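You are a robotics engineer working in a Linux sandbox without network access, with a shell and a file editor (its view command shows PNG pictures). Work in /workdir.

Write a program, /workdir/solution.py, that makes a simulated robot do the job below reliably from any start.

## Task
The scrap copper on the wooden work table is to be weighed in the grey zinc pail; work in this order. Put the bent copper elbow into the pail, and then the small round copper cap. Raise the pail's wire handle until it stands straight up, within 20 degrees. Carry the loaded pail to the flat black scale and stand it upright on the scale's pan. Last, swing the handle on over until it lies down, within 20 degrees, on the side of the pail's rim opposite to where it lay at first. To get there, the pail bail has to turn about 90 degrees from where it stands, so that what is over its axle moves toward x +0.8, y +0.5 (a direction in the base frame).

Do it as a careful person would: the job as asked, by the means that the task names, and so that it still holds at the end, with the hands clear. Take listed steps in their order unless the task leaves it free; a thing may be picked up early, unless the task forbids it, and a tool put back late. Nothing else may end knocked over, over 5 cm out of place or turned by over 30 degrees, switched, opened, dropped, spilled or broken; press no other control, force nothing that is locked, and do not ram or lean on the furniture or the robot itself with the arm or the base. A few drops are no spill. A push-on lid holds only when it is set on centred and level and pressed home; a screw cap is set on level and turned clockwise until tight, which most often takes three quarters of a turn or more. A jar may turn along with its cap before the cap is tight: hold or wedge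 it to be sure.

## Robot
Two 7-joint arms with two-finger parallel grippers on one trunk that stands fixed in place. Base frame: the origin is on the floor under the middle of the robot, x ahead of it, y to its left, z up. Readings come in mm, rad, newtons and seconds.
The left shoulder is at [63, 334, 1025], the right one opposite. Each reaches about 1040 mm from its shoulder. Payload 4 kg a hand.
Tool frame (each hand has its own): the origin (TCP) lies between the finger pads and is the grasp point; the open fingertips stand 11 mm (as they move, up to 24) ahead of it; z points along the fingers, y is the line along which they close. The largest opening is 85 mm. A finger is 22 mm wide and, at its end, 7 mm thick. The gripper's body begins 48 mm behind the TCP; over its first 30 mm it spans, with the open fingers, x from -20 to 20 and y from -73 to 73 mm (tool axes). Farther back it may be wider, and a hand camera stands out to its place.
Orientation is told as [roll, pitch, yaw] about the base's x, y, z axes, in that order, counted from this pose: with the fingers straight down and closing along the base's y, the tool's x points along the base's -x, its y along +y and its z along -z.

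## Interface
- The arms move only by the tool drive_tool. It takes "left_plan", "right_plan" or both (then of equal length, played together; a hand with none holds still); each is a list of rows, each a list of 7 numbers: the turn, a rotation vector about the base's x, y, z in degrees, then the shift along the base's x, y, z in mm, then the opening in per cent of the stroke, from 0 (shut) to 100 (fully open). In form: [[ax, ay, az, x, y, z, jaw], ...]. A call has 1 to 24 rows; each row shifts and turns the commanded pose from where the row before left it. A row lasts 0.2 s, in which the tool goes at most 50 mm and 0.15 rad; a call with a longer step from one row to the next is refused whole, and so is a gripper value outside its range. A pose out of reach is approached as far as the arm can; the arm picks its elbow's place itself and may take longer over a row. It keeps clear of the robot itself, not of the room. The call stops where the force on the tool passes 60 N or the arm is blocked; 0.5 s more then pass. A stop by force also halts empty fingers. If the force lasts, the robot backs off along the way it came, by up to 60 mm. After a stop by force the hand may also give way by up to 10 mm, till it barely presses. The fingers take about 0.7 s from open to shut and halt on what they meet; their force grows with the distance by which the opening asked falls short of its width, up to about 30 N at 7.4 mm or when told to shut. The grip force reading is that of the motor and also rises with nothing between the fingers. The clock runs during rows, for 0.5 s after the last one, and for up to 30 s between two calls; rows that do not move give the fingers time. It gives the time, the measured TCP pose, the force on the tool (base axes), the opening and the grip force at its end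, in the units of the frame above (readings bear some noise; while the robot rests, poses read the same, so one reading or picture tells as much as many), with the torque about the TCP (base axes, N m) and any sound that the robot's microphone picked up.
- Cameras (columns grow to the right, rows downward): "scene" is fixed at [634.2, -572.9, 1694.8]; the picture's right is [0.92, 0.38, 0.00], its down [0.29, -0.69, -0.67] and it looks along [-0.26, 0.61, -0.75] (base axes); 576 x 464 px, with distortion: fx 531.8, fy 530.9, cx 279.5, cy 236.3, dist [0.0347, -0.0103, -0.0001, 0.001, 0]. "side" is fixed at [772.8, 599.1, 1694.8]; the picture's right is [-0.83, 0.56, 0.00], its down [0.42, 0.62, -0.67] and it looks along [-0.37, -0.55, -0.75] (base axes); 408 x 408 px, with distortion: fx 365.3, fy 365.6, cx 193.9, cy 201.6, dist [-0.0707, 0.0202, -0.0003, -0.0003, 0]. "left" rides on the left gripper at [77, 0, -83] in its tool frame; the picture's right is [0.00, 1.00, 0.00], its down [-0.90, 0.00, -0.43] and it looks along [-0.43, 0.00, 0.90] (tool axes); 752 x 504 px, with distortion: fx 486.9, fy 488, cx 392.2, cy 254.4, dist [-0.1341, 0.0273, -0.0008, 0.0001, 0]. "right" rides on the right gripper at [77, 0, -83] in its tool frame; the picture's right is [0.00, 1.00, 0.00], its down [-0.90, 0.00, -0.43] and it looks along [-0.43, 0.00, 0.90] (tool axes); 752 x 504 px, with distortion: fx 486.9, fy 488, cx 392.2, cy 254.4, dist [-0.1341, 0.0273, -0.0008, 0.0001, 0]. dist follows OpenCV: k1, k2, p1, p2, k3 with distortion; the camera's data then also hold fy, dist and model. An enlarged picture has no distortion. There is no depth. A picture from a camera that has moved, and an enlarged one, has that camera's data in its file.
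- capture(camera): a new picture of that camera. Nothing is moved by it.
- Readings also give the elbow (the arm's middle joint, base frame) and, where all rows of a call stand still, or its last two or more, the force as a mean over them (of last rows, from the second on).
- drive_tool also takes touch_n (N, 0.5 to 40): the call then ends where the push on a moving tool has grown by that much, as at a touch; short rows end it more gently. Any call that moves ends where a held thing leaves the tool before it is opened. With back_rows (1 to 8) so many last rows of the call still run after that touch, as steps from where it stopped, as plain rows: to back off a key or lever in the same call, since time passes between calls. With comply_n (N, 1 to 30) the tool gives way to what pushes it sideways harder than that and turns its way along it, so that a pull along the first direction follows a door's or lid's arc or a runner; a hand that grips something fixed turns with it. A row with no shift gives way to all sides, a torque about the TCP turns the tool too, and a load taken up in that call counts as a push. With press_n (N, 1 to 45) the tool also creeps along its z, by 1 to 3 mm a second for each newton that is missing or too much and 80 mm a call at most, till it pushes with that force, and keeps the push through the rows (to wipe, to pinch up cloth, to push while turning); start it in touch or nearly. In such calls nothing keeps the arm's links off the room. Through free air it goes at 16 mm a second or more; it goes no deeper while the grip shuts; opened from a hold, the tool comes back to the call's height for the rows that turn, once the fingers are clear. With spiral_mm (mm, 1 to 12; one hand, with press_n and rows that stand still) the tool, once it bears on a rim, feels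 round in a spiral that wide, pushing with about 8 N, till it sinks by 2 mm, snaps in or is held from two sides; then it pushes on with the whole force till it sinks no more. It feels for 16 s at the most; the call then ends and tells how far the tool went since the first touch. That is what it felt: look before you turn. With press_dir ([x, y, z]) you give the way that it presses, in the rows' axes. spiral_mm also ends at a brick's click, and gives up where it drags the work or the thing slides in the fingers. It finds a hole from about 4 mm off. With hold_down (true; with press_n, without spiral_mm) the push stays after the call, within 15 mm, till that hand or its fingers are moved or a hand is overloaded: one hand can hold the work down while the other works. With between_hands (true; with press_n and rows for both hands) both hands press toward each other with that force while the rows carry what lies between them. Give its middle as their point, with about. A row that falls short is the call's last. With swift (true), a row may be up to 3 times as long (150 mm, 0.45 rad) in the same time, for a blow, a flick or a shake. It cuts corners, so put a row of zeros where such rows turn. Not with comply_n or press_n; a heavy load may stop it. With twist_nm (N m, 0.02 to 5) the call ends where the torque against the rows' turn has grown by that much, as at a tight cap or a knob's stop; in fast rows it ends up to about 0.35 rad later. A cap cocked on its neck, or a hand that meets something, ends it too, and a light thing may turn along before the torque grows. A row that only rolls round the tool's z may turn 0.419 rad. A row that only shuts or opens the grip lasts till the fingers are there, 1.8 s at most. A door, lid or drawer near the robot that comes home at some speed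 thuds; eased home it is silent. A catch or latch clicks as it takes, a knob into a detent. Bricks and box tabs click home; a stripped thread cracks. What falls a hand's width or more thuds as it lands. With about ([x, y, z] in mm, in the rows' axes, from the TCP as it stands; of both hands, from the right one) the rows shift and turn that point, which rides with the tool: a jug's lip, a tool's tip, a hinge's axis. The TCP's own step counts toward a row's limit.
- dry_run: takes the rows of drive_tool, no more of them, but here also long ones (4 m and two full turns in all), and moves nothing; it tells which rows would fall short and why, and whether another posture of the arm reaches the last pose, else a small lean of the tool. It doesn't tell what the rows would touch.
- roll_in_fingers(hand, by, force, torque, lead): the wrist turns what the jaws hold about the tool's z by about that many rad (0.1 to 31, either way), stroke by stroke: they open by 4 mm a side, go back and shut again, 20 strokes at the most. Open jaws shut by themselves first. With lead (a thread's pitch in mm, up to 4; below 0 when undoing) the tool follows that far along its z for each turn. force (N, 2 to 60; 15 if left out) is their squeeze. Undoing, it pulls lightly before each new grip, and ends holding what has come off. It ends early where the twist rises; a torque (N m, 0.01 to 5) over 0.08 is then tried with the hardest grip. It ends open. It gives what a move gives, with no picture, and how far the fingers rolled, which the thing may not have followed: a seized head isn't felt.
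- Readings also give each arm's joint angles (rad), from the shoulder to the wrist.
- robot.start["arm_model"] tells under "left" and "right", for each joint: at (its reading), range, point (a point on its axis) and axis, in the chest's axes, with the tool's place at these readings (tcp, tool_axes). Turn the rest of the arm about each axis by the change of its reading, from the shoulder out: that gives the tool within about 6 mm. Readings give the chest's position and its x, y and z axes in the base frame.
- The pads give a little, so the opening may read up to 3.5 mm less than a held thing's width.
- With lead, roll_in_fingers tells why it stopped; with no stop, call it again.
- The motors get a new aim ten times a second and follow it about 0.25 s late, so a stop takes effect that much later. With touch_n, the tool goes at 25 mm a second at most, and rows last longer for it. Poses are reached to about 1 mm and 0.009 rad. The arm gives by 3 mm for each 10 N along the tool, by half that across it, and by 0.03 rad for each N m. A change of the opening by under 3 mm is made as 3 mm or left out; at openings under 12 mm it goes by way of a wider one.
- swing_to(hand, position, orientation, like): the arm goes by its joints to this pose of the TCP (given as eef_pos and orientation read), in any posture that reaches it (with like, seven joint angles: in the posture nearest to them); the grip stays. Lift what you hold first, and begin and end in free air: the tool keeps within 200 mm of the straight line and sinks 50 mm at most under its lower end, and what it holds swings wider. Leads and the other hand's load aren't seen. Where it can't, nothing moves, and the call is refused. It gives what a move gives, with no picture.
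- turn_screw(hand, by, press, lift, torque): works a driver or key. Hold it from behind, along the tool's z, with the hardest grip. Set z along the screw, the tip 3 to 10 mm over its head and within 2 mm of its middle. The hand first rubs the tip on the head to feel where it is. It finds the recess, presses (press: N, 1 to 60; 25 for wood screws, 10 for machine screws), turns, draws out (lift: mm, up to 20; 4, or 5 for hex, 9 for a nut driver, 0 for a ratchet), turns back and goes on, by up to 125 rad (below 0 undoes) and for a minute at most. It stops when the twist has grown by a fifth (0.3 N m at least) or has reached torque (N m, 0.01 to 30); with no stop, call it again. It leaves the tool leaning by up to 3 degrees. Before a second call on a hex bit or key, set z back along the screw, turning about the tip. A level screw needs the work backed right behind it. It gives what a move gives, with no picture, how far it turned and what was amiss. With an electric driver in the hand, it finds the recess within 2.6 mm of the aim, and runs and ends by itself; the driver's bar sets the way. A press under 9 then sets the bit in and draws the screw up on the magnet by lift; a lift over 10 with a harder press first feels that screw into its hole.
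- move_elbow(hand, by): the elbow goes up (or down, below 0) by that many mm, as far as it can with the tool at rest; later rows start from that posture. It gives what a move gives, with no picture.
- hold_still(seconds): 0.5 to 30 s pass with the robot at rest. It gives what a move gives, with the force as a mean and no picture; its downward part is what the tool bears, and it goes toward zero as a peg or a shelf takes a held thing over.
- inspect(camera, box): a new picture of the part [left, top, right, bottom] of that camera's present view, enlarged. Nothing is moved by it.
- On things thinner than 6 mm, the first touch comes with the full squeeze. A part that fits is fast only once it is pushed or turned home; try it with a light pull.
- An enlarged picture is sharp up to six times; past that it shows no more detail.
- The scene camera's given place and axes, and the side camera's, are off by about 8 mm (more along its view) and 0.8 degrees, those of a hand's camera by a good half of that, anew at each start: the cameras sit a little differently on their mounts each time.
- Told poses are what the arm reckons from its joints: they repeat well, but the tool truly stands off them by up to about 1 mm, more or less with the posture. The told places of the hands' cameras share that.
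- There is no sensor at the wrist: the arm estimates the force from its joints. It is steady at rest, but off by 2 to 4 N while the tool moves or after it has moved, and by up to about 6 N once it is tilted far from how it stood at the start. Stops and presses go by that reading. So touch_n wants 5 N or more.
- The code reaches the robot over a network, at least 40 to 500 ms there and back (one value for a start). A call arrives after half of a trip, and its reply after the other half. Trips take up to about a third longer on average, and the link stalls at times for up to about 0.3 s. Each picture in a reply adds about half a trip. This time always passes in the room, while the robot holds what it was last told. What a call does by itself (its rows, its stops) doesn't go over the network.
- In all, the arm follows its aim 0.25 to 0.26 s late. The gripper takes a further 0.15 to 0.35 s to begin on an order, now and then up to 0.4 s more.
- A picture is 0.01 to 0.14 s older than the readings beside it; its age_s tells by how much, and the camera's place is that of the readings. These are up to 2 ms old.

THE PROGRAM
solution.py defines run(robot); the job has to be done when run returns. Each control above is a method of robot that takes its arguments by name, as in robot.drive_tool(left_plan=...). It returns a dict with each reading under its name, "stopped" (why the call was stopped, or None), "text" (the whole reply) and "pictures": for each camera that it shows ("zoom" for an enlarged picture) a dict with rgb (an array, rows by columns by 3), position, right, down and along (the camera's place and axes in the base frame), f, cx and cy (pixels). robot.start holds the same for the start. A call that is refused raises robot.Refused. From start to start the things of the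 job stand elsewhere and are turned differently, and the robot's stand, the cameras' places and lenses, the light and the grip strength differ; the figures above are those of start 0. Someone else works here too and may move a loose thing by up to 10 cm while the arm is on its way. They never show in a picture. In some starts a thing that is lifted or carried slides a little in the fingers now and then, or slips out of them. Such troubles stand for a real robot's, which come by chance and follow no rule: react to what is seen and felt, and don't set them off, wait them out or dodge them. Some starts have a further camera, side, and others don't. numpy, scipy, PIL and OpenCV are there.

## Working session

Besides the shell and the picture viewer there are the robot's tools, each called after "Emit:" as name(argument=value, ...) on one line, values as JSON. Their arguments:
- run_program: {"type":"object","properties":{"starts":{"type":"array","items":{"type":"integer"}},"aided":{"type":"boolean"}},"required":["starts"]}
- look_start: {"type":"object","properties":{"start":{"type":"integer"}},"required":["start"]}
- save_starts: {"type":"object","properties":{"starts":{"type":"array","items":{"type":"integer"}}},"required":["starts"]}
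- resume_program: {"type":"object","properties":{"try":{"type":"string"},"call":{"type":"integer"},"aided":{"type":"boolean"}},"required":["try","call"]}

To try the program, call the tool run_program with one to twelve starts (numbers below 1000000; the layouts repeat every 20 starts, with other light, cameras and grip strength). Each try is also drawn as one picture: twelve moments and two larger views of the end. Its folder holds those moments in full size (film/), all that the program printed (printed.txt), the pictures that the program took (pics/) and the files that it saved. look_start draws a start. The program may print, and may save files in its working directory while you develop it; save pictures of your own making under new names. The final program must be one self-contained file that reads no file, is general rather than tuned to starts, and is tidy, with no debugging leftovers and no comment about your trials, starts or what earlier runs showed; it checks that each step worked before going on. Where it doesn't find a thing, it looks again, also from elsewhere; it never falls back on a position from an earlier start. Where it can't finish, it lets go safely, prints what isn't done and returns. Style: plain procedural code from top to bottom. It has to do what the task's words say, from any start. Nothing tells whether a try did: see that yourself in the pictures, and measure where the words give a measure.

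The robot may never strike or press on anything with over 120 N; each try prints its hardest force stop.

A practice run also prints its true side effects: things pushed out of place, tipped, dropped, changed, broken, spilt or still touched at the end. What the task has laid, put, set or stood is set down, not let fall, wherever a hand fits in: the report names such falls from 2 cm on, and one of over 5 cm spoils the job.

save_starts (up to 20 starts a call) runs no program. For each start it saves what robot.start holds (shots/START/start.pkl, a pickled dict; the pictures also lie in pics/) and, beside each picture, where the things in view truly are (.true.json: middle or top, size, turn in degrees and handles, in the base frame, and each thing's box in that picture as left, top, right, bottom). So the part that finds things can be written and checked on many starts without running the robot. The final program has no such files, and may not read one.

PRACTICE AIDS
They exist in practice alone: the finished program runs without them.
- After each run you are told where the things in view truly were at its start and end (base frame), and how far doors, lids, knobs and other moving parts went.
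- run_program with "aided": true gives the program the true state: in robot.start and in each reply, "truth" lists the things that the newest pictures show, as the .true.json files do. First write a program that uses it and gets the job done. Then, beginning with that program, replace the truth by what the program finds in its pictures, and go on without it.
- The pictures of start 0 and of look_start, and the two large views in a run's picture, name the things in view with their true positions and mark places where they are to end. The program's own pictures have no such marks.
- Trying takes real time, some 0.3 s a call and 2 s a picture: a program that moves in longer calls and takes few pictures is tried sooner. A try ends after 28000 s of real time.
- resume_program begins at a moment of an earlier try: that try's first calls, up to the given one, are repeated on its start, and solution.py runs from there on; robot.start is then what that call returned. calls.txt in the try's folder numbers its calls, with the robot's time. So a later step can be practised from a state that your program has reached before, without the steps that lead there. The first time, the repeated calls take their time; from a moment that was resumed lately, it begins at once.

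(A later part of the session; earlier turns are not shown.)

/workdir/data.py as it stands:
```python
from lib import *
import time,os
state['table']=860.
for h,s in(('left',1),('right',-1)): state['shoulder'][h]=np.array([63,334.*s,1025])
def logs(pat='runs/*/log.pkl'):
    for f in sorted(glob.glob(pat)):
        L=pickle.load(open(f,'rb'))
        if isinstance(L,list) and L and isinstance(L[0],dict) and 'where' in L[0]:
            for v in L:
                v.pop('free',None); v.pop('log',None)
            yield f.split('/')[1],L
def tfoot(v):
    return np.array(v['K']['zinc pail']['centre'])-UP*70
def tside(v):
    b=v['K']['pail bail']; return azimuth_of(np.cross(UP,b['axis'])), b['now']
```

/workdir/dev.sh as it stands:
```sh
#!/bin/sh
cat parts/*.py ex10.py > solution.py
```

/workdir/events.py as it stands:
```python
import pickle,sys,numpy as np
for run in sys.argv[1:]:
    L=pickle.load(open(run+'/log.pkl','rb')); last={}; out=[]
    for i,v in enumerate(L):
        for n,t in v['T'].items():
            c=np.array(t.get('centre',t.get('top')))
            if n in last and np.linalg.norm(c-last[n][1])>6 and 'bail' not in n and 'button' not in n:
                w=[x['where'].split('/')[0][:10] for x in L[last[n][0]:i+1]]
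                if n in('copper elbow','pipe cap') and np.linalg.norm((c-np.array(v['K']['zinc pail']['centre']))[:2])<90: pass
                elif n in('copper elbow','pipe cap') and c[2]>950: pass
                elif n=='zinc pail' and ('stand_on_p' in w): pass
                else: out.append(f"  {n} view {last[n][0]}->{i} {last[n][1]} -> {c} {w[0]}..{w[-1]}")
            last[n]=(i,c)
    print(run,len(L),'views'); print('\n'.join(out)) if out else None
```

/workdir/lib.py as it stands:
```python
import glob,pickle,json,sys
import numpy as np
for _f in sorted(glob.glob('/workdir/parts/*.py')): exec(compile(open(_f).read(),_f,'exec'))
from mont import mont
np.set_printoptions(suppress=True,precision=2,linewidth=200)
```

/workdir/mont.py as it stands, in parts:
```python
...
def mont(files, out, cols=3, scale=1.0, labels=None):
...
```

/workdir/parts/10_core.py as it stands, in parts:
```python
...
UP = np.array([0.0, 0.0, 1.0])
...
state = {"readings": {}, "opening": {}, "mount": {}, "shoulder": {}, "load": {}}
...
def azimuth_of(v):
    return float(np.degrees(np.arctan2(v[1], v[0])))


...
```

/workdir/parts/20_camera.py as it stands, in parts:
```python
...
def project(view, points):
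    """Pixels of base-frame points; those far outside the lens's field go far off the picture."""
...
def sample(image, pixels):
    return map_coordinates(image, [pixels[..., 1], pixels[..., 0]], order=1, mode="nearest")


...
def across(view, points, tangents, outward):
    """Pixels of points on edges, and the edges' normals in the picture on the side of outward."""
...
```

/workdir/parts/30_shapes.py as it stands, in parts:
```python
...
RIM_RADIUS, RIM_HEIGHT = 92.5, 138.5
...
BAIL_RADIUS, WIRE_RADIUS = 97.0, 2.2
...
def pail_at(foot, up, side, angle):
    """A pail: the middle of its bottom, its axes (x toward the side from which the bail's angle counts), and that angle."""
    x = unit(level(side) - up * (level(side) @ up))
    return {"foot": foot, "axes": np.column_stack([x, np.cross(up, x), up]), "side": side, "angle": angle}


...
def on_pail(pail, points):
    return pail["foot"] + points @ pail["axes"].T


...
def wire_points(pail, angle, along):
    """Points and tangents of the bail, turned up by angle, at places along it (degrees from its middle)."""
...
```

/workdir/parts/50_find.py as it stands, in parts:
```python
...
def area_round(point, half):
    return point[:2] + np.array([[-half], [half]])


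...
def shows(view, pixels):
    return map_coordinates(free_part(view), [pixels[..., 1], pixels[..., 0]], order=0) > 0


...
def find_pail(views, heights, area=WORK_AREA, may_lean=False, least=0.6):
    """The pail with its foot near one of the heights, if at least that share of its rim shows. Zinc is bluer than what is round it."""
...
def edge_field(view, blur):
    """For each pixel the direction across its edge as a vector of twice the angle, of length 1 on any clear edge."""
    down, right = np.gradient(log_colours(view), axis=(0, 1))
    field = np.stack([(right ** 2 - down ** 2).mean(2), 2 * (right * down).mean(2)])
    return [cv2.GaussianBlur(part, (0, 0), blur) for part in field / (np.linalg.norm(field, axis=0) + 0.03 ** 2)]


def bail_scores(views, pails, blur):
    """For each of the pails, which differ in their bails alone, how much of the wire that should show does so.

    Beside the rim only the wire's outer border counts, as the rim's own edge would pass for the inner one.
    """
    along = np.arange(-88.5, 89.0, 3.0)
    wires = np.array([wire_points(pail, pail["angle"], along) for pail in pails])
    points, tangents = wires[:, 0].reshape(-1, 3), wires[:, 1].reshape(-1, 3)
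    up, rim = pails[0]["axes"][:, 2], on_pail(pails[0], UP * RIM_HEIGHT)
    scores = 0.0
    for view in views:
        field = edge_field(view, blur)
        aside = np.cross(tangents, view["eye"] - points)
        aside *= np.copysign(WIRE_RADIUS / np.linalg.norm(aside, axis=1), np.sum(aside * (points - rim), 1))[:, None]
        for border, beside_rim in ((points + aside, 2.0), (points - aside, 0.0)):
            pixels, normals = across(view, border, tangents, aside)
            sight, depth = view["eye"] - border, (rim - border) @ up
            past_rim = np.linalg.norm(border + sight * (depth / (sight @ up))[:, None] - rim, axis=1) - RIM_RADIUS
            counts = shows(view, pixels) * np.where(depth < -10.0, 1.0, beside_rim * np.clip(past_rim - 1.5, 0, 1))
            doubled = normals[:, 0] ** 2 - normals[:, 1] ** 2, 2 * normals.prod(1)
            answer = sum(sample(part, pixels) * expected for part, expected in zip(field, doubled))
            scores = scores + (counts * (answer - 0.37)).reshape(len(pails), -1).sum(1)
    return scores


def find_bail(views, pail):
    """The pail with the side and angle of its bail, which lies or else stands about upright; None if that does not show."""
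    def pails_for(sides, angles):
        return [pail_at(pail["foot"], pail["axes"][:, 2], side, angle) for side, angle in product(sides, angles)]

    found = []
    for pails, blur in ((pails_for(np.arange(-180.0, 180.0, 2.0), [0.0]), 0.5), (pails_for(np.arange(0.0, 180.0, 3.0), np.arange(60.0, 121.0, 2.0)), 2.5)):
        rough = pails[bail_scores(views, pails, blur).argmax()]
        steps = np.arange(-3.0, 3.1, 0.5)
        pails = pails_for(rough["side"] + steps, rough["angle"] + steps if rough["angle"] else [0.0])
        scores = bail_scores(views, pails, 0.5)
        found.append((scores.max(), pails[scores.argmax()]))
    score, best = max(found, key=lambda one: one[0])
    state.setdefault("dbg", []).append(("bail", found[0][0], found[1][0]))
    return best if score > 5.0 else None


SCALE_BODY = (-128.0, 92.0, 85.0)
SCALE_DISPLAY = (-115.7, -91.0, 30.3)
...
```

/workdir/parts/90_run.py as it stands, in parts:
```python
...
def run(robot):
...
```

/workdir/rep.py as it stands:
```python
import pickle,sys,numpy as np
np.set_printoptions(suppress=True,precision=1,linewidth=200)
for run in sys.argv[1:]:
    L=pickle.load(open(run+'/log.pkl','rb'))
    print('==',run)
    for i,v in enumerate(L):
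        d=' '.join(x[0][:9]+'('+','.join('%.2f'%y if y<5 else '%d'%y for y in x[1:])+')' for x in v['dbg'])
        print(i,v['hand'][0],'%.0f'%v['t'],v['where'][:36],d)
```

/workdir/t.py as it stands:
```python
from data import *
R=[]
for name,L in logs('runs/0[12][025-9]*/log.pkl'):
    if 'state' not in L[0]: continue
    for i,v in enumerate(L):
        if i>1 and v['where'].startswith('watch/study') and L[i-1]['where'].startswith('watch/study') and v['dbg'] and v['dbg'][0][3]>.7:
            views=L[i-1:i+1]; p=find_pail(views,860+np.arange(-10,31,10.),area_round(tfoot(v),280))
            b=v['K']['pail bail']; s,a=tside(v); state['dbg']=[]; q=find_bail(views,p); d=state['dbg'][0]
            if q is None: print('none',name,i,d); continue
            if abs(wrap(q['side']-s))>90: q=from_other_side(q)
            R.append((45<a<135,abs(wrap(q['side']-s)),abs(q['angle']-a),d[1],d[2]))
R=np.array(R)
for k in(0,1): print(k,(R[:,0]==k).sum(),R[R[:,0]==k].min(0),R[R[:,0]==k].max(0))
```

```bash
cd /workdir && python - <<'EOF'
p='parts/50_find.py'; s=open(p).read()
a=s.index("def find_bail"); b=s.index("SCALE_BODY = ")
s=s[:a]+'''def find_bail(views, pail):
    """The pail with the side and angle of its bail, which lies or else stands about upright; None if that does not show."""
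    def best_of(sides, angles, blur):
        pails = [pail_at(pail["foot"], pail["axes"][:, 2], side, angle) for side, angle in product(sides, angles)]
        return max(zip(bail_scores(views, pails, blur), pails), key=lambda pair: pair[0])

    lying = best_of(np.arange(-180.0, 180.0, 0.5), [0.0], 0.5)
    rough, steps = best_of(np.arange(0.0, 180.0, 3.0), np.arange(60.0, 121.0, 2.0), 2.5)[1], np.arange(-3.0, 3.1, 0.5)
    standing = best_of(rough["side"] + steps, rough["angle"] + steps, 0.5)
    score, best = max(lying, standing, key=lambda pair: pair[0])
    state.setdefault("dbg", []).append(("bail", lying[0], standing[0]))
    return best if score > 5.0 else None


'''+s[b:]
open(p,'w').write(s)
EOF
sed -i 's/^            R.append/            if abs(wrap(q["side"]-s))>2: print(name,i,q["side"],s,d)\n            R.append/' t.py; time python t.py
```

```text
016_start2 25 75.0 96.91122711902469 ('bail', np.float64(59.33012850359631), np.float64(-44.50135598829238))
022_start22 26 75.5 97.48088617952368 ('bail', np.float64(59.16273371422291), np.float64(-45.85450230765018))
022_start29 26 10.0 -12.094757077012101 ('bail', np.float64(66.10785026643013), np.float64(-43.52686566394644))
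0 127 [  0.     0.05   0.    16.85 -53.22] [  0.    22.09   0.    84.5  -22.51]
1 63 [  1.     0.01   0.   -25.6   42.38] [ 1.    0.65  0.9  -4.06 95.69]
real	2m2.537s
user	2m40.619s
sys	0m1.102s
```

```bash
cd /workdir && cat > t2.py <<'EOF'
from data import *
ims=[]
for run,i in(('016_start2',25),('022_start29',26)):
    L=next(logs(f'runs/{run}/log.pkl'))[1]
    views=L[i-1:i+1]; v=L[i]; p=find_pail(views,860+np.arange(-10,31,10.),area_round(tfoot(v),280)); p=find_bail(views,p); print(p['foot']-tfoot(v))
    print(bail_scores(views,[pail_at(p['foot'],UP,p['side']+s,0) for s in (-45,-22.5,0,22.5,45)],0.5))
    for v in views:
        im=cv2.resize(v['rgb'][:,:,::-1],None,fx=2,fy=2,interpolation=cv2.INTER_CUBIC)
        for q in project(v,wire_points(p,0,np.arange(-90,91,11.25))[0]): cv2.circle(im,tuple(int(2*a+.5) for a in q),2,(0,0,255),-1)
        c=(project(v,p['foot']+UP*130)*2).astype(int); ims.append(im[max(c[1]-340,0):max(c[1]-340,0)+680,c[0]-360:c[0]+360])
mont(ims,'view/log.png',2,0.8,['a','b','c','d'])
EOF
python t2.py
```

```text
[-1.02  0.22  0.22]
[39.8  46.01 59.33 57.48 43.72]
[-0.49  0.25  1.31]
[54.99 59.11 66.11 54.52 50.28]
```

View /workdir/view/log.png

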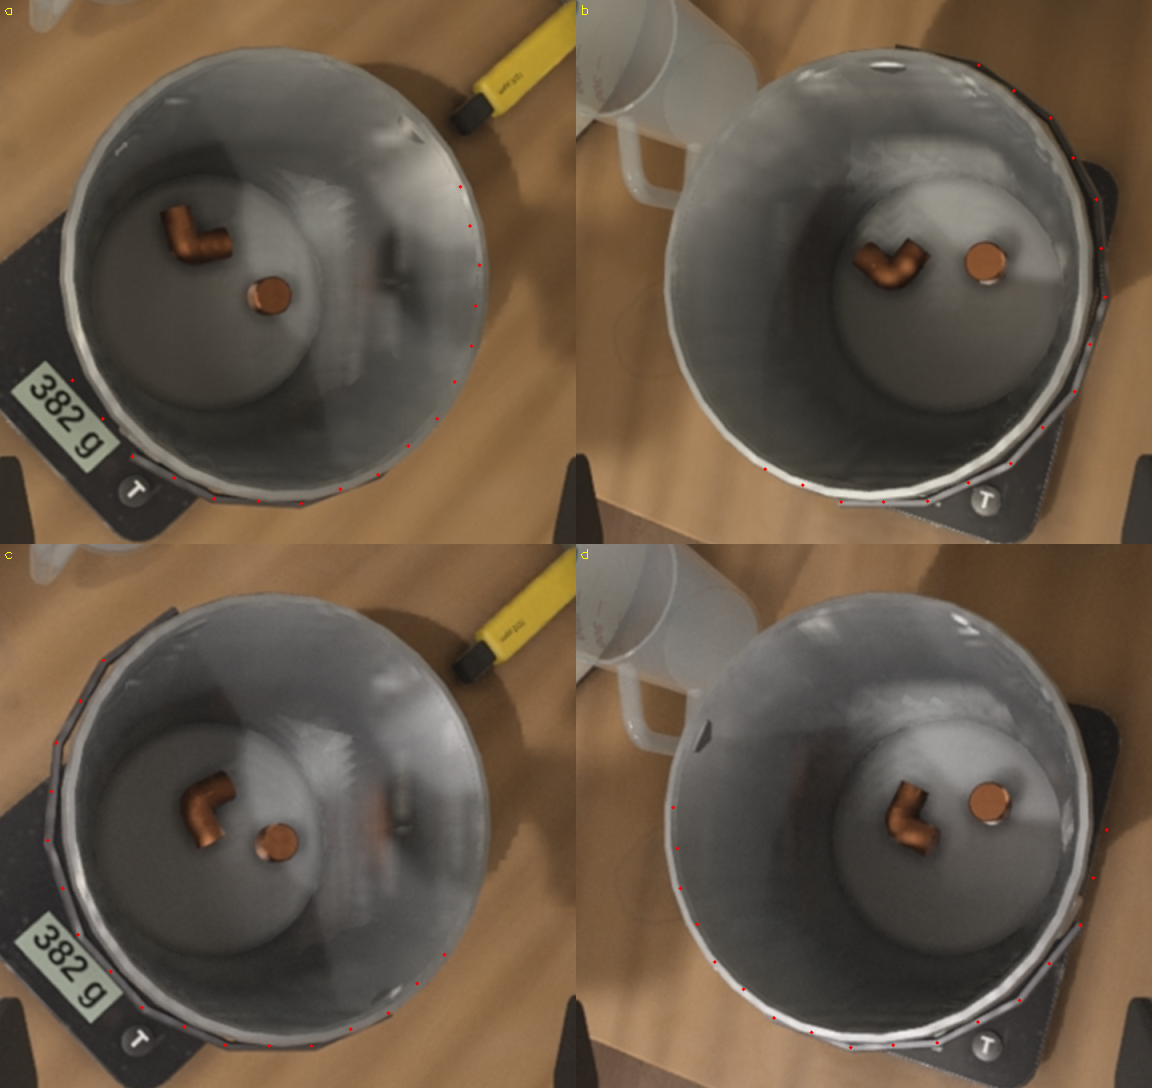

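```bash
cd /workdir && cat > t2.py <<'EOF'
from data import *
def parts(views,pail):
    along = np.arange(-88.5, 89.0, 3.0)
    points,tangents = wire_points(pail, pail["angle"], along)
    up, rim = pail["axes"][:, 2], on_pail(pail, UP * RIM_HEIGHT); out=[]
    for view in views:
        if 'fld' not in view: view['fld']=edge_field(view,0.5)
        field=view['fld']
        aside = np.cross(tangents, view["eye"] - points)
        aside *= np.copysign(WIRE_RADIUS / np.linalg.norm(aside, axis=1), np.sum(aside * (points - rim), 1))[:, None]; o=[]
        for border in (points + aside, points - aside):
            pixels, normals = across(view, border, tangents, aside)
            sight, depth = view["eye"] - border, (rim - border) @ up
            past_rim = np.linalg.norm(border + sight * (depth / (sight @ up))[:, None] - rim, axis=1) - RIM_RADIUS
            answer = sample(field[0], pixels) * (normals[:, 0] ** 2 - normals[:, 1] ** 2) + sample(field[1], pixels) * 2 * normals.prod(1)
            o.append([shows(view,pixels),past_rim,answer])
        out.append(o)
    return np.array(out,float)   # view,border,3,n
D=[]
for name,L in logs('runs/0[12][025-9]*/log.pkl'):
    if 'state' not in L[0]: continue
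    for i,v in enumerate(L):
        if i>1 and v['where'].startswith('watch/study') and L[i-1]['where'].startswith('watch/study') and abs(v['K']['pail bail']['now']-90)>85 and v['dbg'] and v['dbg'][0][3]>.7:
            p=find_pail(L[i-1:i+1],860+np.arange(-10,31,10.),area_round(tfoot(v),280)); b=v['K']['pail bail']; s=azimuth_of(np.array(b['handles'][0])-b['pivot'])
            D.append((f'{name}:{i}',np.array([[parts(L[i-1:i+1],pail_at(p['foot'],UP,s+k+d,0)) for d in(-1,-.5,0,.5,1)] for k in(0,-22.5,22.5)])))
pickle.dump(D,open('view/bail_parts.pkl','wb')); print(len(D))
EOF
python t2.py; cat > t3.py <<'EOF'
import pickle,numpy as np
D=pickle.load(open('view/bail_parts.pkl','rb')); A=np.array([d[1] for d in D]); sh,pr,an=A[...,0,:],A[...,1,:],A[...,2,:]
def rep(tag,sc):
    sc=sc.sum((3,4)).max(2); m=sc[:,0]-sc[:,1:].max(1); o=np.argsort(m); print(tag,'true min %.1f'%sc[:,0].min(),'margin low',m[o[:6]].round(1),'median %.1f'%np.median(m),D[o[0]][0],D[o[1]][0])
so=sh[...,0,:]; po,pi=pr[...,0,:],pr[...,1,:]; ao,ai=an[...,0,:],an[...,1,:]
for b in(0.2,0.3,0.4):
  for mo,mi in((1.5,0.8),(1.5,1.5),(1,0),(1,-9)):
    wo=so*np.clip(po-mo,0,1); wi=np.clip(pi-mi,0,1)
    rep(f'mean {b} {mo} {mi}',wo*((2-wi)*ao+wi*ai-2*b))
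    rep(f'min  {b} {mo} {mi}',2*wo*((1-wi)*ao+wi*np.minimum(ai,ao)-b))
EOF
python t3.py
```

```text
127
mean 0.2 1.5 0.8 true min 36.4 margin low [-3.6 -3.3 -2.2 -1.9  1.4  1.4] median 9.1 016_start2:25 022_start29:26
min  0.2 1.5 0.8 true min 32.8 margin low [-2.3 -1.6  0.5  1.   1.5  2.3] median 10.4 016_start2:25 022_start29:26
mean 0.2 1.5 1.5 true min 34.5 margin low [-4.3 -3.3 -2.7 -1.1  1.4  1.7] median 10.1 022_start29:26 016_start2:25
min  0.2 1.5 1.5 true min 32.9 margin low [-3.9 -2.8 -0.8  0.1  0.5  2.1] median 10.4 022_start29:26 016_start2:25
mean 0.2 1 0 true min 40.4 margin low [-4.7 -2.3 -2.2 -1.8 -1.6  0.2] median 8.2 022_start28:26 016_start2:25
min  0.2 1 0 true min 35.2 margin low [-0.7  0.6  0.8  1.7  1.7  2.6] median 10.3 022_start29:26 016_start2:25
mean 0.2 1 -9 true min 39.6 margin low [-8.  -6.8 -6.7 -6.5 -6.  -5.6] median 6.7 022_start28:26 020_start8:27
min  0.2 1 -9 true min 31.3 margin low [-3.2 -0.7  0.2  0.9  1.2  1.3] median 10.1 016_start2:25 022_start29:26
mean 0.3 1.5 0.8 true min 28.1 margin low [-3.2 -2.3 -0.7  0.6  1.9  2.1] median 9.7 022_start29:26 016_start2:25
min  0.3 1.5 0.8 true min 24.0 margin low [-1.5 -1.   2.4  2.7  3.3  3.3] median 10.7 022_start29:26 016_start2:25
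mean 0.3 1.5 1.5 true min 25.5 margin low [-4.2 -2.  -1.4  1.6  1.7  2.7] median 10.3 022_start29:26 016_start2:25
min  0.3 1.5 1.5 true min 24.1 margin low [-3.8 -1.4  0.4  2.4  2.6  2.8] median 10.7 022_start29:26 016_start2:25
mean 0.3 1 0 true min 31.9 margin low [-2.1 -1.9 -1.2  0.5  0.8  1.4] median 8.6 022_start29:26 022_start28:26
min  0.3 1 0 true min 25.1 margin low [-0.5  1.6  2.6  3.6  4.3  4.3] median 10.6 022_start29:26 016_start2:25
mean 0.3 1 -9 true min 32.4 margin low [-5.3 -3.9 -3.7 -3.6 -3.5 -2.9] median 6.7 022_start28:26 020_start8:27
min  0.3 1 -9 true min 23.2 margin low [-2.  -0.6  1.1  1.2  3.1  3.3] median 10.4 016_start2:25 022_start29:26
mean 0.4 1.5 0.8 true min 17.6 margin low [-3.1 -1.   0.5  2.   2.6  3.4] median 10.3 022_start29:26 016_start2:25
min  0.4 1.5 0.8 true min 13.5 margin low [-1.4  0.3  1.4  3.5  4.   4.3] median 11.0 022_start29:26 016_start2:25
mean 0.4 1.5 1.5 true min 14.9 margin low [-4.1 -0.7 -0.2  1.7  2.8  3.3] median 10.9 022_start29:26 016_start2:25
min  0.4 1.5 1.5 true min 13.6 margin low [-3.7 -0.1  1.6  1.7  2.5  4. ] median 11.0 022_start29:26 016_start2:25
mean 0.4 1 0 true min 21.8 margin low [-2.  -0.1  0.9  2.3  2.6  2.9] median 9.1 022_start29:26 016_start2:25
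min  0.4 1 0 true min 13.8 margin low [-0.4  1.9  2.6  4.3  5.1  5.7] median 11.3 022_start29:26 020_start8:27
mean 0.4 1 -9 true min 25.3 margin low [-2.7 -2.5 -1.2 -1.  -0.8 -0.6] median 6.5 016_start2:25 022_start28:26
min  0.4 1 -9 true min 12.2 margin low [-0.9 -0.5  1.4  2.2  3.   3.4] median 10.3 016_start2:25 022_start29:26
```

```bash
cd /workdir && python - <<'EOF'
p='parts/50_find.py'; s=open(p).read()
a=s.index("def bail_scores"); b=s.index("def find_bail")
s=s[:a]+'''def bail_scores(views, pails, blur):
    """For each of the pails, which differ in their bails alone, how much of the wire that should show does so.

    A stretch of wire needs its outer border, and its inner one too where the rim does not hide that.
    """
    along = np.arange(-88.5, 89.0, 3.0)
    wires = np.array([wire_points(pail, pail["angle"], along) for pail in pails])
    points, tangents = wires[:, 0].reshape(-1, 3), wires[:, 1].reshape(-1, 3)
    up, rim = pails[0]["axes"][:, 2], on_pail(pails[0], UP * RIM_HEIGHT)
    scores = 0.0
    for view in views:
        field, answers, clear = edge_field(view, blur), [], []
        aside = np.cross(tangents, view["eye"] - points)
        aside *= np.copysign(WIRE_RADIUS / np.linalg.norm(aside, axis=1), np.sum(aside * (points - rim), 1))[:, None]
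        for border, margin in ((points + aside, 1.0), (points - aside, 0.0)):
            pixels, normals = across(view, border, tangents, aside)
            doubled = normals[:, 0] ** 2 - normals[:, 1] ** 2, 2 * normals.prod(1)
            answers.append(sum(sample(part, pixels) * expected for part, expected in zip(field, doubled)))
            sight, depth = view["eye"] - border, (rim - border) @ up
            past_rim = np.linalg.norm(border + sight * (depth / (sight @ up))[:, None] - rim, axis=1) - RIM_RADIUS
            clear.append(shows(view, pixels) * np.maximum(np.clip(past_rim - margin, 0, 1), depth < -10.0))
        answer = answers[0] + clear[1] * np.minimum(answers[1] - answers[0], 0.0)
        scores = scores + (2.0 * clear[0] * (answer - 0.33)).reshape(len(pails), -1).sum(1)
    return scores


'''+s[b:]
open(p,'w').write(s)
EOF
time python t.py
```

```text
020_start8 27 -113.5 -91.1457628381751 ('bail', np.float64(37.04148730686548), np.float64(-53.88887138382992))
022_start29 26 9.5 -12.094757077012101 ('bail', np.float64(68.15404177980733), np.float64(-58.43061107065654))
0 127 [  0.     0.03   0.    21.62 -70.93] [  0.    22.35   0.    93.44 -39.5 ]
1 63 [  1.     0.01   0.   -26.86   8.68] [ 1.    0.66  0.9  -5.11 85.5 ]
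real	2m3.310s
user	2m41.612s
sys	0m1.084s
```

```bash
cd /workdir && python - <<'EOF'
p='parts/50_find.py'; s=open(p).read()
s=s.replace('''    A stretch of wire needs its outer border, and its inner one too where the rim does not hide that.''','''    Beside the rim, where other edges abound, the weaker of the wire's borders counts, unless the rim hides the inner one.''')
s=s.replace('''    scores = 0.0
    for view in views:
        field, answers''','''    above, scores = (points - rim) @ up > 10.0, 0.0
    for view in views:
        field, answers''')
s=s.replace("np.clip(past_rim - margin, 0, 1), depth < -10.0))","np.clip(past_rim - margin, 0, 1), above))")
s=s.replace('''        answer = answers[0] + clear[1] * np.minimum(answers[1] - answers[0], 0.0)
''','''        both = np.where(above, np.mean(answers, 0), np.min(answers, 0))
        answer = answers[0] + clear[1] * (both - answers[0])
''')
open(p,'w').write(s)
EOF
time python t.py; ./dev.sh
```

```text
020_start8 27 -113.5 -91.1457628381751 ('bail', np.float64(37.04148730686548), np.float64(-28.76889928717597))
022_start29 26 9.5 -12.094757077012101 ('bail', np.float64(68.15404177980733), np.float64(-34.972770001060155))
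0 127 [  0.     0.03   0.    21.62 -44.25] [  0.    22.35   0.    93.44 -13.64]
1 63 [  1.     0.01   0.   -26.86  48.35] [  1.     0.59   0.9   -5.11 103.34]
real	2m6.124s
user	2m44.726s
sys	0m1.125s
```

```bash
cd /workdir && python - <<'EOF'
s=open('events.py').read()
s=s.replace("last={}; out=[]","out=[]; st=int(run.split('start')[1].strip('/'))%20; last={}\n    for f in glob.glob(f'shots/{st}/pics/*.true.json'):\n        J=json.load(open(f)); J=J if isinstance(J,list) else J['things']\n        for t in J: last[t['name']]=(0,np.array(t.get('centre',t.get('top'))))")
s=s.replace("import pickle,","import glob,json,pickle,").replace("('stand_on_p' in w)","('stand_on_p' in w or 'check_scal' in w)")
open('events.py','w').write(s)
EOF
python events.py runs/01[5-7]* runs/020* runs/022* | grep -B1 "^  "
```

```text
runs/015_start16 32 views
  copper elbow view 6->7 [600. 471. 869.] -> [543. 223. 869.] pick_up..search
--
runs/016_start6 28 views
  zinc pail view 16->17 [ 631. -257.  930.] -> [ 629. -263.  930.] pail_shift..watch
--
runs/022_start26 29 views
  zinc pail view 16->17 [ 631. -257.  930.] -> [ 629. -263.  930.] pail_shift..watch
```

Emit:
run_program(starts=[30,31,32,33,34,35,36,37,38,39], aided=true)

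```text
start 30: the program ran to its end; ended at 223 s after 103 calls; force stops 0; side effects: none; picture: runs/023_start30/film.png
truly, at the start (base frame, mm): copper elbow middle [478.0, 53.0, 869.0], turned -2.0 degrees; zinc pail middle [688.0, -173.0, 930.0], turned -3.0 degrees; pipe cap middle [600.0, 272.0, 867.0], turned -160.0 degrees; pail bail middle [691.0, -112.0, 986.0], turned to -0.0 degrees (shut 0.0, open 180.0); kitchen scale pan top [638.0, 20.0, 878.0], turned -90.0 degrees; kitchen scale tare button middle [534.0, -35.0, 879.0], slid to -0.0 (shut 0.0, open 2.0); kitchen scale middle [620.0, 20.0, 869.0], turned -90.0 degrees; thread tape middle [510.0, 330.0, 867.0], turned 6.0 degrees
truly, at the end (base frame, mm): copper elbow middle [647.0, 37.0, 891.0], turned 73.0 degrees; zinc pail middle [640.0, 15.0, 948.0], turned -3.0 degrees; pipe cap middle [659.0, -5.0, 889.0], turned 110.0 degrees; pail bail middle [636.0, -46.0, 1004.0], turned to 180.0 degrees (shut 0.0, open 180.0); kitchen scale pan top [638.0, 20.0, 878.0], turned -90.0 degrees; spin dryer lid middle [780.0, 420.0, 1207.0], turned to -0.0 degrees (shut 0.0, open 95.0); main water valve middle [826.0, -400.0, 1160.0], turned to 90.0 degrees (shut 0.0, open 90.0); filter flush valve middle [826.0, -204.0, 1210.0], turned to 0.0 degrees (shut 0.0, open 90.0); spin button middle [631.0, 380.0, 948.0], slid to -0.0 (shut 0.0, open 3.0)
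truly, parts that move: pail bail turns from 0 (shut) to 180 (open) degrees: -0 at the start, -0 to 180 on the way, 180 at the end; kitchen scale tare button slides from 0 (shut) to 2 (open) mm: -0 at the start, -0 to -0 on the way, -0 at the end; spin dryer lid turns from 0 (shut) to 95 (open) degrees: -0 at the start, -0 to -0 on the way, -0 at the end; spin button slides from 0 (shut) to 3 (open) mm: -0 at the start, -0 to -0 on the way, -0 at the end; filter flush valve turns from 0 (shut) to 90 (open) degrees: 0 at the start, 0 to 0 on the way, 0 at the end; main water valve turns from 0 (shut) to 90 (open) degrees: 90 at the start, 90 to 90 on the way, 90 at the end; tester switch slides from 0 (shut) to 12 (open) mm: 0 at the start, 0 to 0 on the way, 0 at the end; pump motor fan turns from 0 (shut) to 360 (open) degrees: 0 at the start, 0 to 0 on the way, 0 at the end
Done: the copper is in the pail on the scale, with the handle laid over.
27 views

start 31: the program ran to its end; ended at 227 s after 106 calls; force stops 0; side effects: none; picture: runs/023_start31/film.png
truly, at the start (base frame, mm): copper elbow middle [634.0, 309.0, 869.0], turned -47.0 degrees; zinc pail middle [751.0, -158.0, 930.0], turned -49.0 degrees; pipe cap middle [599.0, 198.0, 867.0], turned -152.0 degrees; pail bail middle [797.0, -118.0, 986.0], turned to -0.0 degrees (shut 0.0, open 180.0); kitchen scale pan top [688.0, 70.0, 878.0], turned -90.0 degrees; kitchen scale tare button middle [584.0, 15.0, 879.0], slid to -0.0 (shut 0.0, open 2.0)
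truly, at the end (base frame, mm): copper elbow middle [720.0, 103.0, 891.0], turned -51.0 degrees; zinc pail middle [691.0, 72.0, 948.0], turned -48.0 degrees; pipe cap middle [711.0, 63.0, 889.0], turned 147.0 degrees; pail bail middle [646.0, 31.0, 1004.0], turned to 180.0 degrees (shut 0.0, open 180.0); kitchen scale pan top [688.0, 70.0, 878.0], turned -90.0 degrees; spin dryer lid middle [830.0, 470.0, 1207.0], turned to -0.0 degrees (shut 0.0, open 95.0); main water valve middle [876.0, -350.0, 1160.0], turned to 90.0 degrees (shut 0.0, open 90.0); filter flush valve middle [876.0, -154.0, 1210.0], turned to 0.0 degrees (shut 0.0, open 90.0)
truly, parts that move: pail bail turns from 0 (shut) to 180 (open) degrees: -0 at the start, -0 to 180 on the way, 180 at the end; kitchen scale tare button slides from 0 (shut) to 2 (open) mm: -0 at the start, -0 to -0 on the way, -0 at the end; spin button slides from 0 (shut) to 3 (open) mm: -0 at the start, -0 to -0 on the way, -0 at the end; spin dryer lid turns from 0 (shut) to 95 (open) degrees: -0 at the start, -0 to -0 on the way, -0 at the end; main water valve turns from 0 (shut) to 90 (open) degrees: 90 at the start, 90 to 90 on the way, 90 at the end; filter flush valve turns from 0 (shut) to 90 (open) degrees: 0 at the start, 0 to 0 on the way, 0 at the end; tester switch slides from 0 (shut) to 12 (open) mm: 0 at the start, 0 to 0 on the way, 0 at the end; pump motor fan turns from 0 (shut) to 360 (open) degrees: 0 at the start, 0 to 0 on the way, 0 at the end
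Done: the copper is in the pail on the scale, with the handle laid over.
27 views

start 32: the program ran to its end; ended at 217 s after 104 calls; force stops 0; side effects: none; picture: runs/023_start32/film.png
truly, at the start (base frame, mm): copper elbow middle [513.0, 259.0, 869.0], turned 118.0 degrees; zinc pail middle [611.0, -220.0, 930.0], turned -21.0 degrees; pipe cap middle [564.0, 244.0, 867.0], turned 119.0 degrees; pail bail middle [633.0, -163.0, 986.0], turned to -0.0 degrees (shut 0.0, open 180.0); kitchen scale pan top [638.0, 20.0, 878.0], turned -90.0 degrees; kitchen scale tare button middle [534.0, -35.0, 879.0], slid to -0.0 (shut 0.0, open 2.0); kitchen scale middle [620.0, 20.0, 869.0], turned -90.0 degrees; thread tape middle [510.0, 330.0, 867.0], turned 6.0 degrees
truly, at the end (base frame, mm): copper elbow middle [646.0, 41.0, 891.0], turned 164.0 degrees; zinc pail middle [639.0, 17.0, 948.0], turned -20.0 degrees; pipe cap middle [660.0, -4.0, 889.0], turned 31.0 degrees; pail bail middle [618.0, -40.0, 1004.0], turned to 180.0 degrees (shut 0.0, open 180.0); kitchen scale pan top [638.0, 20.0, 878.0], turned -90.0 degrees; spin dryer lid middle [780.0, 420.0, 1207.0], turned to -0.0 degrees (shut 0.0, open 95.0); filter flush valve middle [826.0, -204.0, 1210.0], turned to 0.0 degrees (shut 0.0, open 90.0); spin button middle [631.0, 380.0, 948.0], slid to -0.0 (shut 0.0, open 3.0)
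truly, parts that move: pail bail turns from 0 (shut) to 180 (open) degrees: -0 at the start, -0 to 180 on the way, 180 at the end; kitchen scale tare button slides from 0 (shut) to 2 (open) mm: -0 at the start, -0 to -0 on the way, -0 at the end; spin dryer lid turns from 0 (shut) to 95 (open) degrees: -0 at the start, -0 to -0 on the way, -0 at the end; spin button slides from 0 (shut) to 3 (open) mm: -0 at the start, -0 to -0 on the way, -0 at the end; filter flush valve turns from 0 (shut) to 90 (open) degrees: 0 at the start, 0 to 0 on the way, 0 at the end; pump motor fan turns from 0 (shut) to 360 (open) degrees: 0 at the start, 0 to 0 on the way, 0 at the end; tester switch slides from 0 (shut) to 12 (open) mm: 0 at the start, 0 to 0 on the way, 0 at the end; main water valve turns from 0 (shut) to 90 (open) degrees: 90 at the start, 90 to 90 on the way, 90 at the end
Done: the copper is in the pail on the scale, with the handle laid over.
27 views

start 33: the program ran to its end; ended at 204 s after 100 calls; force stops 0; side effects: none; picture: runs/023_start33/film.png
truly, at the start (base frame, mm): copper elbow middle [578.0, 233.0, 869.0], turned -16.0 degrees; zinc pail middle [600.0, -187.0, 930.0], turned 88.0 degrees; pipe cap middle [554.0, 138.0, 867.0], turned 174.0 degrees; pail bail middle [539.0, -185.0, 986.0], turned to -0.0 degrees (shut 0.0, open 180.0); kitchen scale pan top [638.0, 20.0, 878.0], turned -90.0 degrees; kitchen scale tare button middle [534.0, -35.0, 879.0], slid to -0.0 (shut 0.0, open 2.0); thread tape middle [510.0, 330.0, 867.0], turned 6.0 degrees; kitchen scale middle [620.0, 20.0, 869.0], turned -90.0 degrees; spin button middle [631.0, 380.0, 948.0], slid to -0.0 (shut 0.0, open 3.0)
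truly, at the end (base frame, mm): copper elbow middle [643.0, 56.0, 891.0], turned -9.0 degrees; zinc pail middle [636.0, 22.0, 948.0], turned 86.0 degrees; pipe cap middle [659.0, -2.0, 889.0], turned 99.0 degrees; pail bail middle [697.0, 18.0, 1004.0], turned to 180.0 degrees (shut 0.0, open 180.0); kitchen scale pan top [638.0, 20.0, 878.0], turned -90.0 degrees; spin dryer lid middle [780.0, 420.0, 1207.0], turned to -0.0 degrees (shut 0.0, open 95.0); main water valve middle [826.0, -400.0, 1160.0], turned to 90.0 degrees (shut 0.0, open 90.0); filter flush valve middle [826.0, -204.0, 1210.0], turned to 0.0 degrees (shut 0.0, open 90.0); spin button middle [631.0, 380.0, 948.0], slid to -0.0 (shut 0.0, open 3.0)
truly, parts that move: pail bail turns from 0 (shut) to 180 (open) degrees: -0 at the start, -0 to 180 on the way, 180 at the end; kitchen scale tare button slides from 0 (shut) to 2 (open) mm: -0 at the start, -0 to -0 on the way, -0 at the end; spin button slides from 0 (shut) to 3 (open) mm: -0 at the start, -0 to -0 on the way, -0 at the end; spin dryer lid turns from 0 (shut) to 95 (open) degrees: -0 at the start, -0 to -0 on the way, -0 at the end; filter flush valve turns from 0 (shut) to 90 (open) degrees: 0 at the start, 0 to 0 on the way, 0 at the end; main water valve turns from 0 (shut) to 90 (open) degrees: 90 at the start, 90 to 90 on the way, 90 at the end; tester switch slides from 0 (shut) to 12 (open) mm: 0 at the start, 0 to 0 on the way, 0 at the end; pump motor fan turns from 0 (shut) to 360 (open) degrees: 0 at the start, 0 to 0 on the way, 0 at the end
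Done: the copper is in the pail on the scale, with the handle laid over.
27 views

start 34: the program ran to its end; ended at 244 s after 105 calls; force stops 0; side effects: none; picture: runs/023_start34/film.png
truly, at the start (base frame, mm): copper elbow middle [526.0, 129.0, 869.0], turned 68.0 degrees; zinc pail middle [529.0, -255.0, 930.0], turned -103.0 degrees; pipe cap middle [458.0, 230.0, 867.0], turned -54.0 degrees; pail bail middle [588.0, -268.0, 986.0], turned to -0.0 degrees (shut 0.0, open 180.0); kitchen scale pan top [638.0, -30.0, 878.0], turned -90.0 degrees; kitchen scale tare button middle [534.0, -85.0, 879.0], slid to -0.0 (shut 0.0, open 2.0); thread tape middle [510.0, 280.0, 867.0], turned 6.0 degrees
truly, at the end (base frame, mm): copper elbow middle [648.0, -17.0, 891.0], turned 163.0 degrees; zinc pail middle [641.0, -29.0, 948.0], turned -103.0 degrees; pipe cap middle [662.0, -56.0, 889.0], turned -86.0 degrees; pail bail middle [581.0, -15.0, 1004.0], turned to 180.0 degrees (shut 0.0, open 180.0); kitchen scale pan top [638.0, -30.0, 878.0], turned -90.0 degrees; spin dryer lid middle [780.0, 370.0, 1207.0], turned to -0.0 degrees (shut 0.0, open 95.0); spin button middle [631.0, 330.0, 948.0], slid to -0.0 (shut 0.0, open 3.0)
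truly, parts that move: pail bail turns from 0 (shut) to 180 (open) degrees: -0 at the start, -0 to 180 on the way, 180 at the end; kitchen scale tare button slides from 0 (shut) to 2 (open) mm: -0 at the start, -0 to -0 on the way, -0 at the end; spin dryer lid turns from 0 (shut) to 95 (open) degrees: -0 at the start, -0 to -0 on the way, -0 at the end; spin button slides from 0 (shut) to 3 (open) mm: -0 at the start, -0 to -0 on the way, -0 at the end; pump motor fan turns from 0 (shut) to 360 (open) degrees: 0 at the start, 0 to 0 on the way, 0 at the end; tester switch slides from 0 (shut) to 12 (open) mm: 0 at the start, 0 to 0 on the way, 0 at the end; filter flush valve turns from 0 (shut) to 90 (open) degrees: 0 at the start, 0 to 0 on the way, 0 at the end
Done: the copper is in the pail on the scale, with the handle laid over.
27 views

start 35: the program ran to its end; ended at 219 s after 103 calls; force stops 0; side effects: none; picture: runs/023_start35/film.png
truly, at the start (base frame, mm): copper elbow middle [528.0, 238.0, 869.0], turned -119.0 degrees; zinc pail middle [703.0, -208.0, 930.0], turned 118.0 degrees; pipe cap middle [470.0, 34.0, 867.0], turned 3.0 degrees; pail bail middle [649.0, -237.0, 986.0], turned to -0.0 degrees (shut 0.0, open 180.0); kitchen scale pan top [638.0, 20.0, 878.0], turned -90.0 degrees; kitchen scale tare button middle [534.0, -35.0, 879.0], slid to -0.0 (shut 0.0, open 2.0); kitchen scale middle [620.0, 20.0, 869.0], turned -90.0 degrees; thread tape middle [510.0, 330.0, 867.0], turned 6.0 degrees
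truly, at the end (base frame, mm): copper elbow middle [653.0, 50.0, 891.0], turned -111.0 degrees; zinc pail middle [638.0, 24.0, 948.0], turned 118.0 degrees; pipe cap middle [657.0, 2.0, 889.0], turned -81.0 degrees; pail bail middle [692.0, 53.0, 1004.0], turned to 180.0 degrees (shut 0.0, open 180.0); kitchen scale pan top [638.0, 20.0, 878.0], turned -90.0 degrees; spin dryer lid middle [780.0, 420.0, 1207.0], turned to -0.0 degrees (shut 0.0, open 95.0); main water valve middle [826.0, -400.0, 1160.0], turned to 90.0 degrees (shut 0.0, open 90.0); filter flush valve middle [826.0, -204.0, 1210.0], turned to 0.0 degrees (shut 0.0, open 90.0); spin button middle [631.0, 380.0, 948.0], slid to -0.0 (shut 0.0, open 3.0)
truly, parts that move: pail bail turns from 0 (shut) to 180 (open) degrees: -0 at the start, -0 to 180 on the way, 180 at the end; kitchen scale tare button slides from 0 (shut) to 2 (open) mm: -0 at the start, -0 to -0 on the way, -0 at the end; spin dryer lid turns from 0 (shut) to 95 (open) degrees: -0 at the start, -0 to -0 on the way, -0 at the end; spin button slides from 0 (shut) to 3 (open) mm: -0 at the start, -0 to -0 on the way, -0 at the end; filter flush valve turns from 0 (shut) to 90 (open) degrees: 0 at the start, 0 to 0 on the way, 0 at the end; main water valve turns from 0 (shut) to 90 (open) degrees: 90 at the start, 90 to 90 on the way, 90 at the end; tester switch slides from 0 (shut) to 12 (open) mm: 0 at the start, 0 to 0 on the way, 0 at the end; pump motor fan turns from 0 (shut) to 360 (open) degrees: 0 at the start, 0 to 0 on the way, 0 at the end
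Done: the copper is in the pail on the scale, with the handle laid over.
27 views

start 36: the program ran to its end; ended at 304 s after 124 calls; force stops 0; side effects: none; picture: runs/023_start36/film.png
truly, at the start (base frame, mm): copper elbow middle [600.0, 471.0, 869.0], turned -96.0 degrees; zinc pail middle [621.0, -151.0, 930.0], turned -154.0 degrees; pipe cap middle [464.0, 218.0, 867.0], turned 27.0 degrees; pail bail middle [648.0, -206.0, 986.0], turned to -0.0 degrees (shut 0.0, open 180.0); kitchen scale pan top [638.0, 70.0, 878.0], turned -90.0 degrees; kitchen scale tare button middle [534.0, 15.0, 879.0], slid to -0.0 (shut 0.0, open 2.0); kitchen scale middle [620.0, 70.0, 869.0], turned -90.0 degrees; thread tape middle [510.0, 380.0, 867.0], turned 6.0 degrees
truly, at the end (base frame, mm): copper elbow middle [643.0, 101.0, 891.0], turned -11.0 degrees; zinc pail middle [639.0, 68.0, 948.0], turned -153.0 degrees; pipe cap middle [671.0, 56.0, 889.0], turned -10.0 degrees; pail bail middle [612.0, 122.0, 1004.0], turned to 180.0 degrees (shut 0.0, open 180.0); kitchen scale pan top [638.0, 70.0, 878.0], turned -90.0 degrees; spin dryer lid middle [780.0, 470.0, 1207.0], turned to -0.0 degrees (shut 0.0, open 95.0); main water valve middle [826.0, -350.0, 1160.0], turned to 90.0 degrees (shut 0.0, open 90.0); filter flush valve middle [826.0, -154.0, 1210.0], turned to 0.0 degrees (shut 0.0, open 90.0); spin button middle [631.0, 430.0, 948.0], slid to -0.0 (shut 0.0, open 3.0)
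truly, parts that move: pail bail turns from 0 (shut) to 180 (open) degrees: -0 at the start, -0 to 180 on the way, 180 at the end; kitchen scale tare button slides from 0 (shut) to 2 (open) mm: -0 at the start, -0 to -0 on the way, -0 at the end; spin dryer lid turns from 0 (shut) to 95 (open) degrees: -0 at the start, -0 to -0 on the way, -0 at the end; spin button slides from 0 (shut) to 3 (open) mm: -0 at the start, -0 to -0 on the way, -0 at the end; filter flush valve turns from 0 (shut) to 90 (open) degrees: 0 at the start, 0 to 0 on the way, 0 at the end; main water valve turns from 0 (shut) to 90 (open) degrees: 90 at the start, 90 to 90 on the way, 90 at the end; dehumidifier switch turns from 0 (shut) to 50 (open) degrees: -0 at the start, -0 to -0 on the way, -0 at the end; tester switch slides from 0 (shut) to 12 (open) mm: 0 at the start, 0 to 0 on the way, 0 at the end
Done: the copper is in the pail on the scale, with the handle laid over.
32 views

start 37: the program ran to its end; ended at 216 s after 102 calls; force stops 0; side effects: none; picture: runs/023_start37/film.png
truly, at the start (base frame, mm): copper elbow middle [633.0, 155.0, 869.0], turned 41.0 degrees; zinc pail middle [588.0, -249.0, 930.0], turned 63.0 degrees; pipe cap middle [593.0, 411.0, 867.0], turned 68.0 degrees; pail bail middle [534.0, -222.0, 986.0], turned to -0.0 degrees (shut 0.0, open 180.0); kitchen scale pan top [688.0, 20.0, 878.0], turned -90.0 degrees; thread tape middle [560.0, 330.0, 867.0], turned 6.0 degrees; spin button middle [681.0, 380.0, 948.0], slid to -0.0 (shut 0.0, open 3.0); kitchen scale tare button middle [584.0, -35.0, 879.0], slid to -0.0 (shut 0.0, open 2.0)
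truly, at the end (base frame, mm): copper elbow middle [698.0, 37.0, 891.0], turned 69.0 degrees; zinc pail middle [690.0, 16.0, 948.0], turned 63.0 degrees; pipe cap middle [707.0, -7.0, 889.0], turned -27.0 degrees; pail bail middle [744.0, -12.0, 1004.0], turned to 180.0 degrees (shut 0.0, open 180.0); kitchen scale pan top [688.0, 20.0, 878.0], turned -90.0 degrees; spin dryer lid middle [830.0, 420.0, 1207.0], turned to -0.0 degrees (shut 0.0, open 95.0); filter flush valve middle [876.0, -204.0, 1210.0], turned to 0.0 degrees (shut 0.0, open 90.0); spin button middle [681.0, 380.0, 948.0], slid to -0.0 (shut 0.0, open 3.0)
truly, parts that move: pail bail turns from 0 (shut) to 180 (open) degrees: -0 at the start, -0 to 180 on the way, 180 at the end; spin button slides from 0 (shut) to 3 (open) mm: -0 at the start, -0 to -0 on the way, -0 at the end; kitchen scale tare button slides from 0 (shut) to 2 (open) mm: -0 at the start, -0 to -0 on the way, -0 at the end; spin dryer lid turns from 0 (shut) to 95 (open) degrees: -0 at the start, -0 to -0 on the way, -0 at the end; filter flush valve turns from 0 (shut) to 90 (open) degrees: 0 at the start, 0 to 0 on the way, 0 at the end; pump motor fan turns from 0 (shut) to 360 (open) degrees: 0 at the start, 0 to 0 on the way, 0 at the end; tester switch slides from 0 (shut) to 12 (open) mm: 0 at the start, 0 to 0 on the way, 0 at the end
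Done: the copper is in the pail on the scale, with the handle laid over.
27 views

start 38: the program ran to its end; ended at 199 s after 102 calls; force stops 0; side effects: none; picture: runs/023_start38/film.png
truly, at the start (base frame, mm): copper elbow middle [537.0, 251.0, 869.0], turned -45.0 degrees; zinc pail middle [662.0, -215.0, 930.0], turned 73.0 degrees; pipe cap middle [647.0, 348.0, 867.0], turned -31.0 degrees; pail bail middle [604.0, -198.0, 986.0], turned to -0.0 degrees (shut 0.0, open 180.0); kitchen scale pan top [688.0, 20.0, 878.0], turned -90.0 degrees; kitchen scale tare button middle [584.0, -35.0, 879.0], slid to -0.0 (shut 0.0, open 2.0); thread tape middle [560.0, 330.0, 867.0], turned 6.0 degrees
truly, at the end (base frame, mm): copper elbow middle [694.0, 48.0, 891.0], turned -18.0 degrees; zinc pail middle [688.0, 18.0, 948.0], turned 73.0 degrees; pipe cap middle [715.0, 3.0, 889.0], turned -107.0 degrees; pail bail middle [746.0, 0.0, 1004.0], turned to 180.0 degrees (shut 0.0, open 180.0); kitchen scale pan top [688.0, 20.0, 878.0], turned -90.0 degrees; spin dryer lid middle [830.0, 420.0, 1207.0], turned to -0.0 degrees (shut 0.0, open 95.0); main water valve middle [876.0, -400.0, 1160.0], turned to 90.0 degrees (shut 0.0, open 90.0); filter flush valve middle [876.0, -204.0, 1210.0], turned to 0.0 degrees (shut 0.0, open 90.0)
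truly, parts that move: pail bail turns from 0 (shut) to 180 (open) degrees: -0 at the start, -0 to 180 on the way, 180 at the end; kitchen scale tare button slides from 0 (shut) to 2 (open) mm: -0 at the start, -0 to -0 on the way, -0 at the end; spin dryer lid turns from 0 (shut) to 95 (open) degrees: -0 at the start, -0 to -0 on the way, -0 at the end; spin button slides from 0 (shut) to 3 (open) mm: -0 at the start, -0 to -0 on the way, -0 at the end; main water valve turns from 0 (shut) to 90 (open) degrees: 90 at the start, 90 to 90 on the way, 90 at the end; filter flush valve turns from 0 (shut) to 90 (open) degrees: 0 at the start, 0 to 0 on the way, 0 at the end; pump motor fan turns from 0 (shut) to 360 (open) degrees: 0 at the start, 0 to 0 on the way, 0 at the end; tester switch slides from 0 (shut) to 12 (open) mm: 0 at the start, 0 to 0 on the way, 0 at the end
Done: the copper is in the pail on the scale, with the handle laid over.
27 views

start 39: the program ran to its end; ended at 225 s after 105 calls; force stops 0; side effects: none; picture: runs/023_start39/film.png
truly, at the start (base frame, mm): copper elbow middle [514.0, 201.0, 869.0], turned 96.0 degrees; zinc pail middle [570.0, -194.0, 930.0], turned 32.0 degrees; pipe cap middle [594.0, 245.0, 867.0], turned 53.0 degrees; pail bail middle [538.0, -143.0, 986.0], turned to -0.0 degrees (shut 0.0, open 180.0); kitchen scale pan top [638.0, 70.0, 878.0], turned -90.0 degrees; kitchen scale tare button middle [534.0, 15.0, 879.0], slid to -0.0 (shut 0.0, open 2.0); kitchen scale middle [620.0, 70.0, 869.0], turned -90.0 degrees
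truly, at the end (base frame, mm): copper elbow middle [647.0, 95.0, 891.0], turned 165.0 degrees; zinc pail middle [642.0, 73.0, 948.0], turned 32.0 degrees; pipe cap middle [661.0, 52.0, 889.0], turned -34.0 degrees; pail bail middle [674.0, 21.0, 1004.0], turned to 180.0 degrees (shut 0.0, open 180.0); kitchen scale pan top [638.0, 70.0, 878.0], turned -90.0 degrees; spin dryer lid middle [780.0, 470.0, 1207.0], turned to -0.0 degrees (shut 0.0, open 95.0); main water valve middle [826.0, -350.0, 1160.0], turned to 90.0 degrees (shut 0.0, open 90.0); filter flush valve middle [826.0, -154.0, 1210.0], turned to 0.0 degrees (shut 0.0, open 90.0); spin button middle [631.0, 430.0, 948.0], slid to -0.0 (shut 0.0, open 3.0)
truly, parts that move: pail bail turns from 0 (shut) to 180 (open) degrees: -0 at the start, -0 to 180 on the way, 180 at the end; kitchen scale tare button slides from 0 (shut) to 2 (open) mm: -0 at the start, -0 to -0 on the way, -0 at the end; spin dryer lid turns from 0 (shut) to 95 (open) degrees: -0 at the start, -0 to -0 on the way, -0 at the end; spin button slides from 0 (shut) to 3 (open) mm: -0 at the start, -0 to -0 on the way, -0 at the end; filter flush valve turns from 0 (shut) to 90 (open) degrees: 0 at the start, 0 to 0 on the way, 0 at the end; main water valve turns from 0 (shut) to 90 (open) degrees: 90 at the start, 90 to 90 on the way, 90 at the end; pump motor fan turns from 0 (shut) to 360 (open) degrees: 0 at the start, 0 to 0 on the way, 0 at the end; tester switch slides from 0 (shut) to 12 (open) mm: 0 at the start, 0 to 0 on the way, 0 at the end
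Done: the copper is in the pail on the scale, with the handle laid over.
27 views
```

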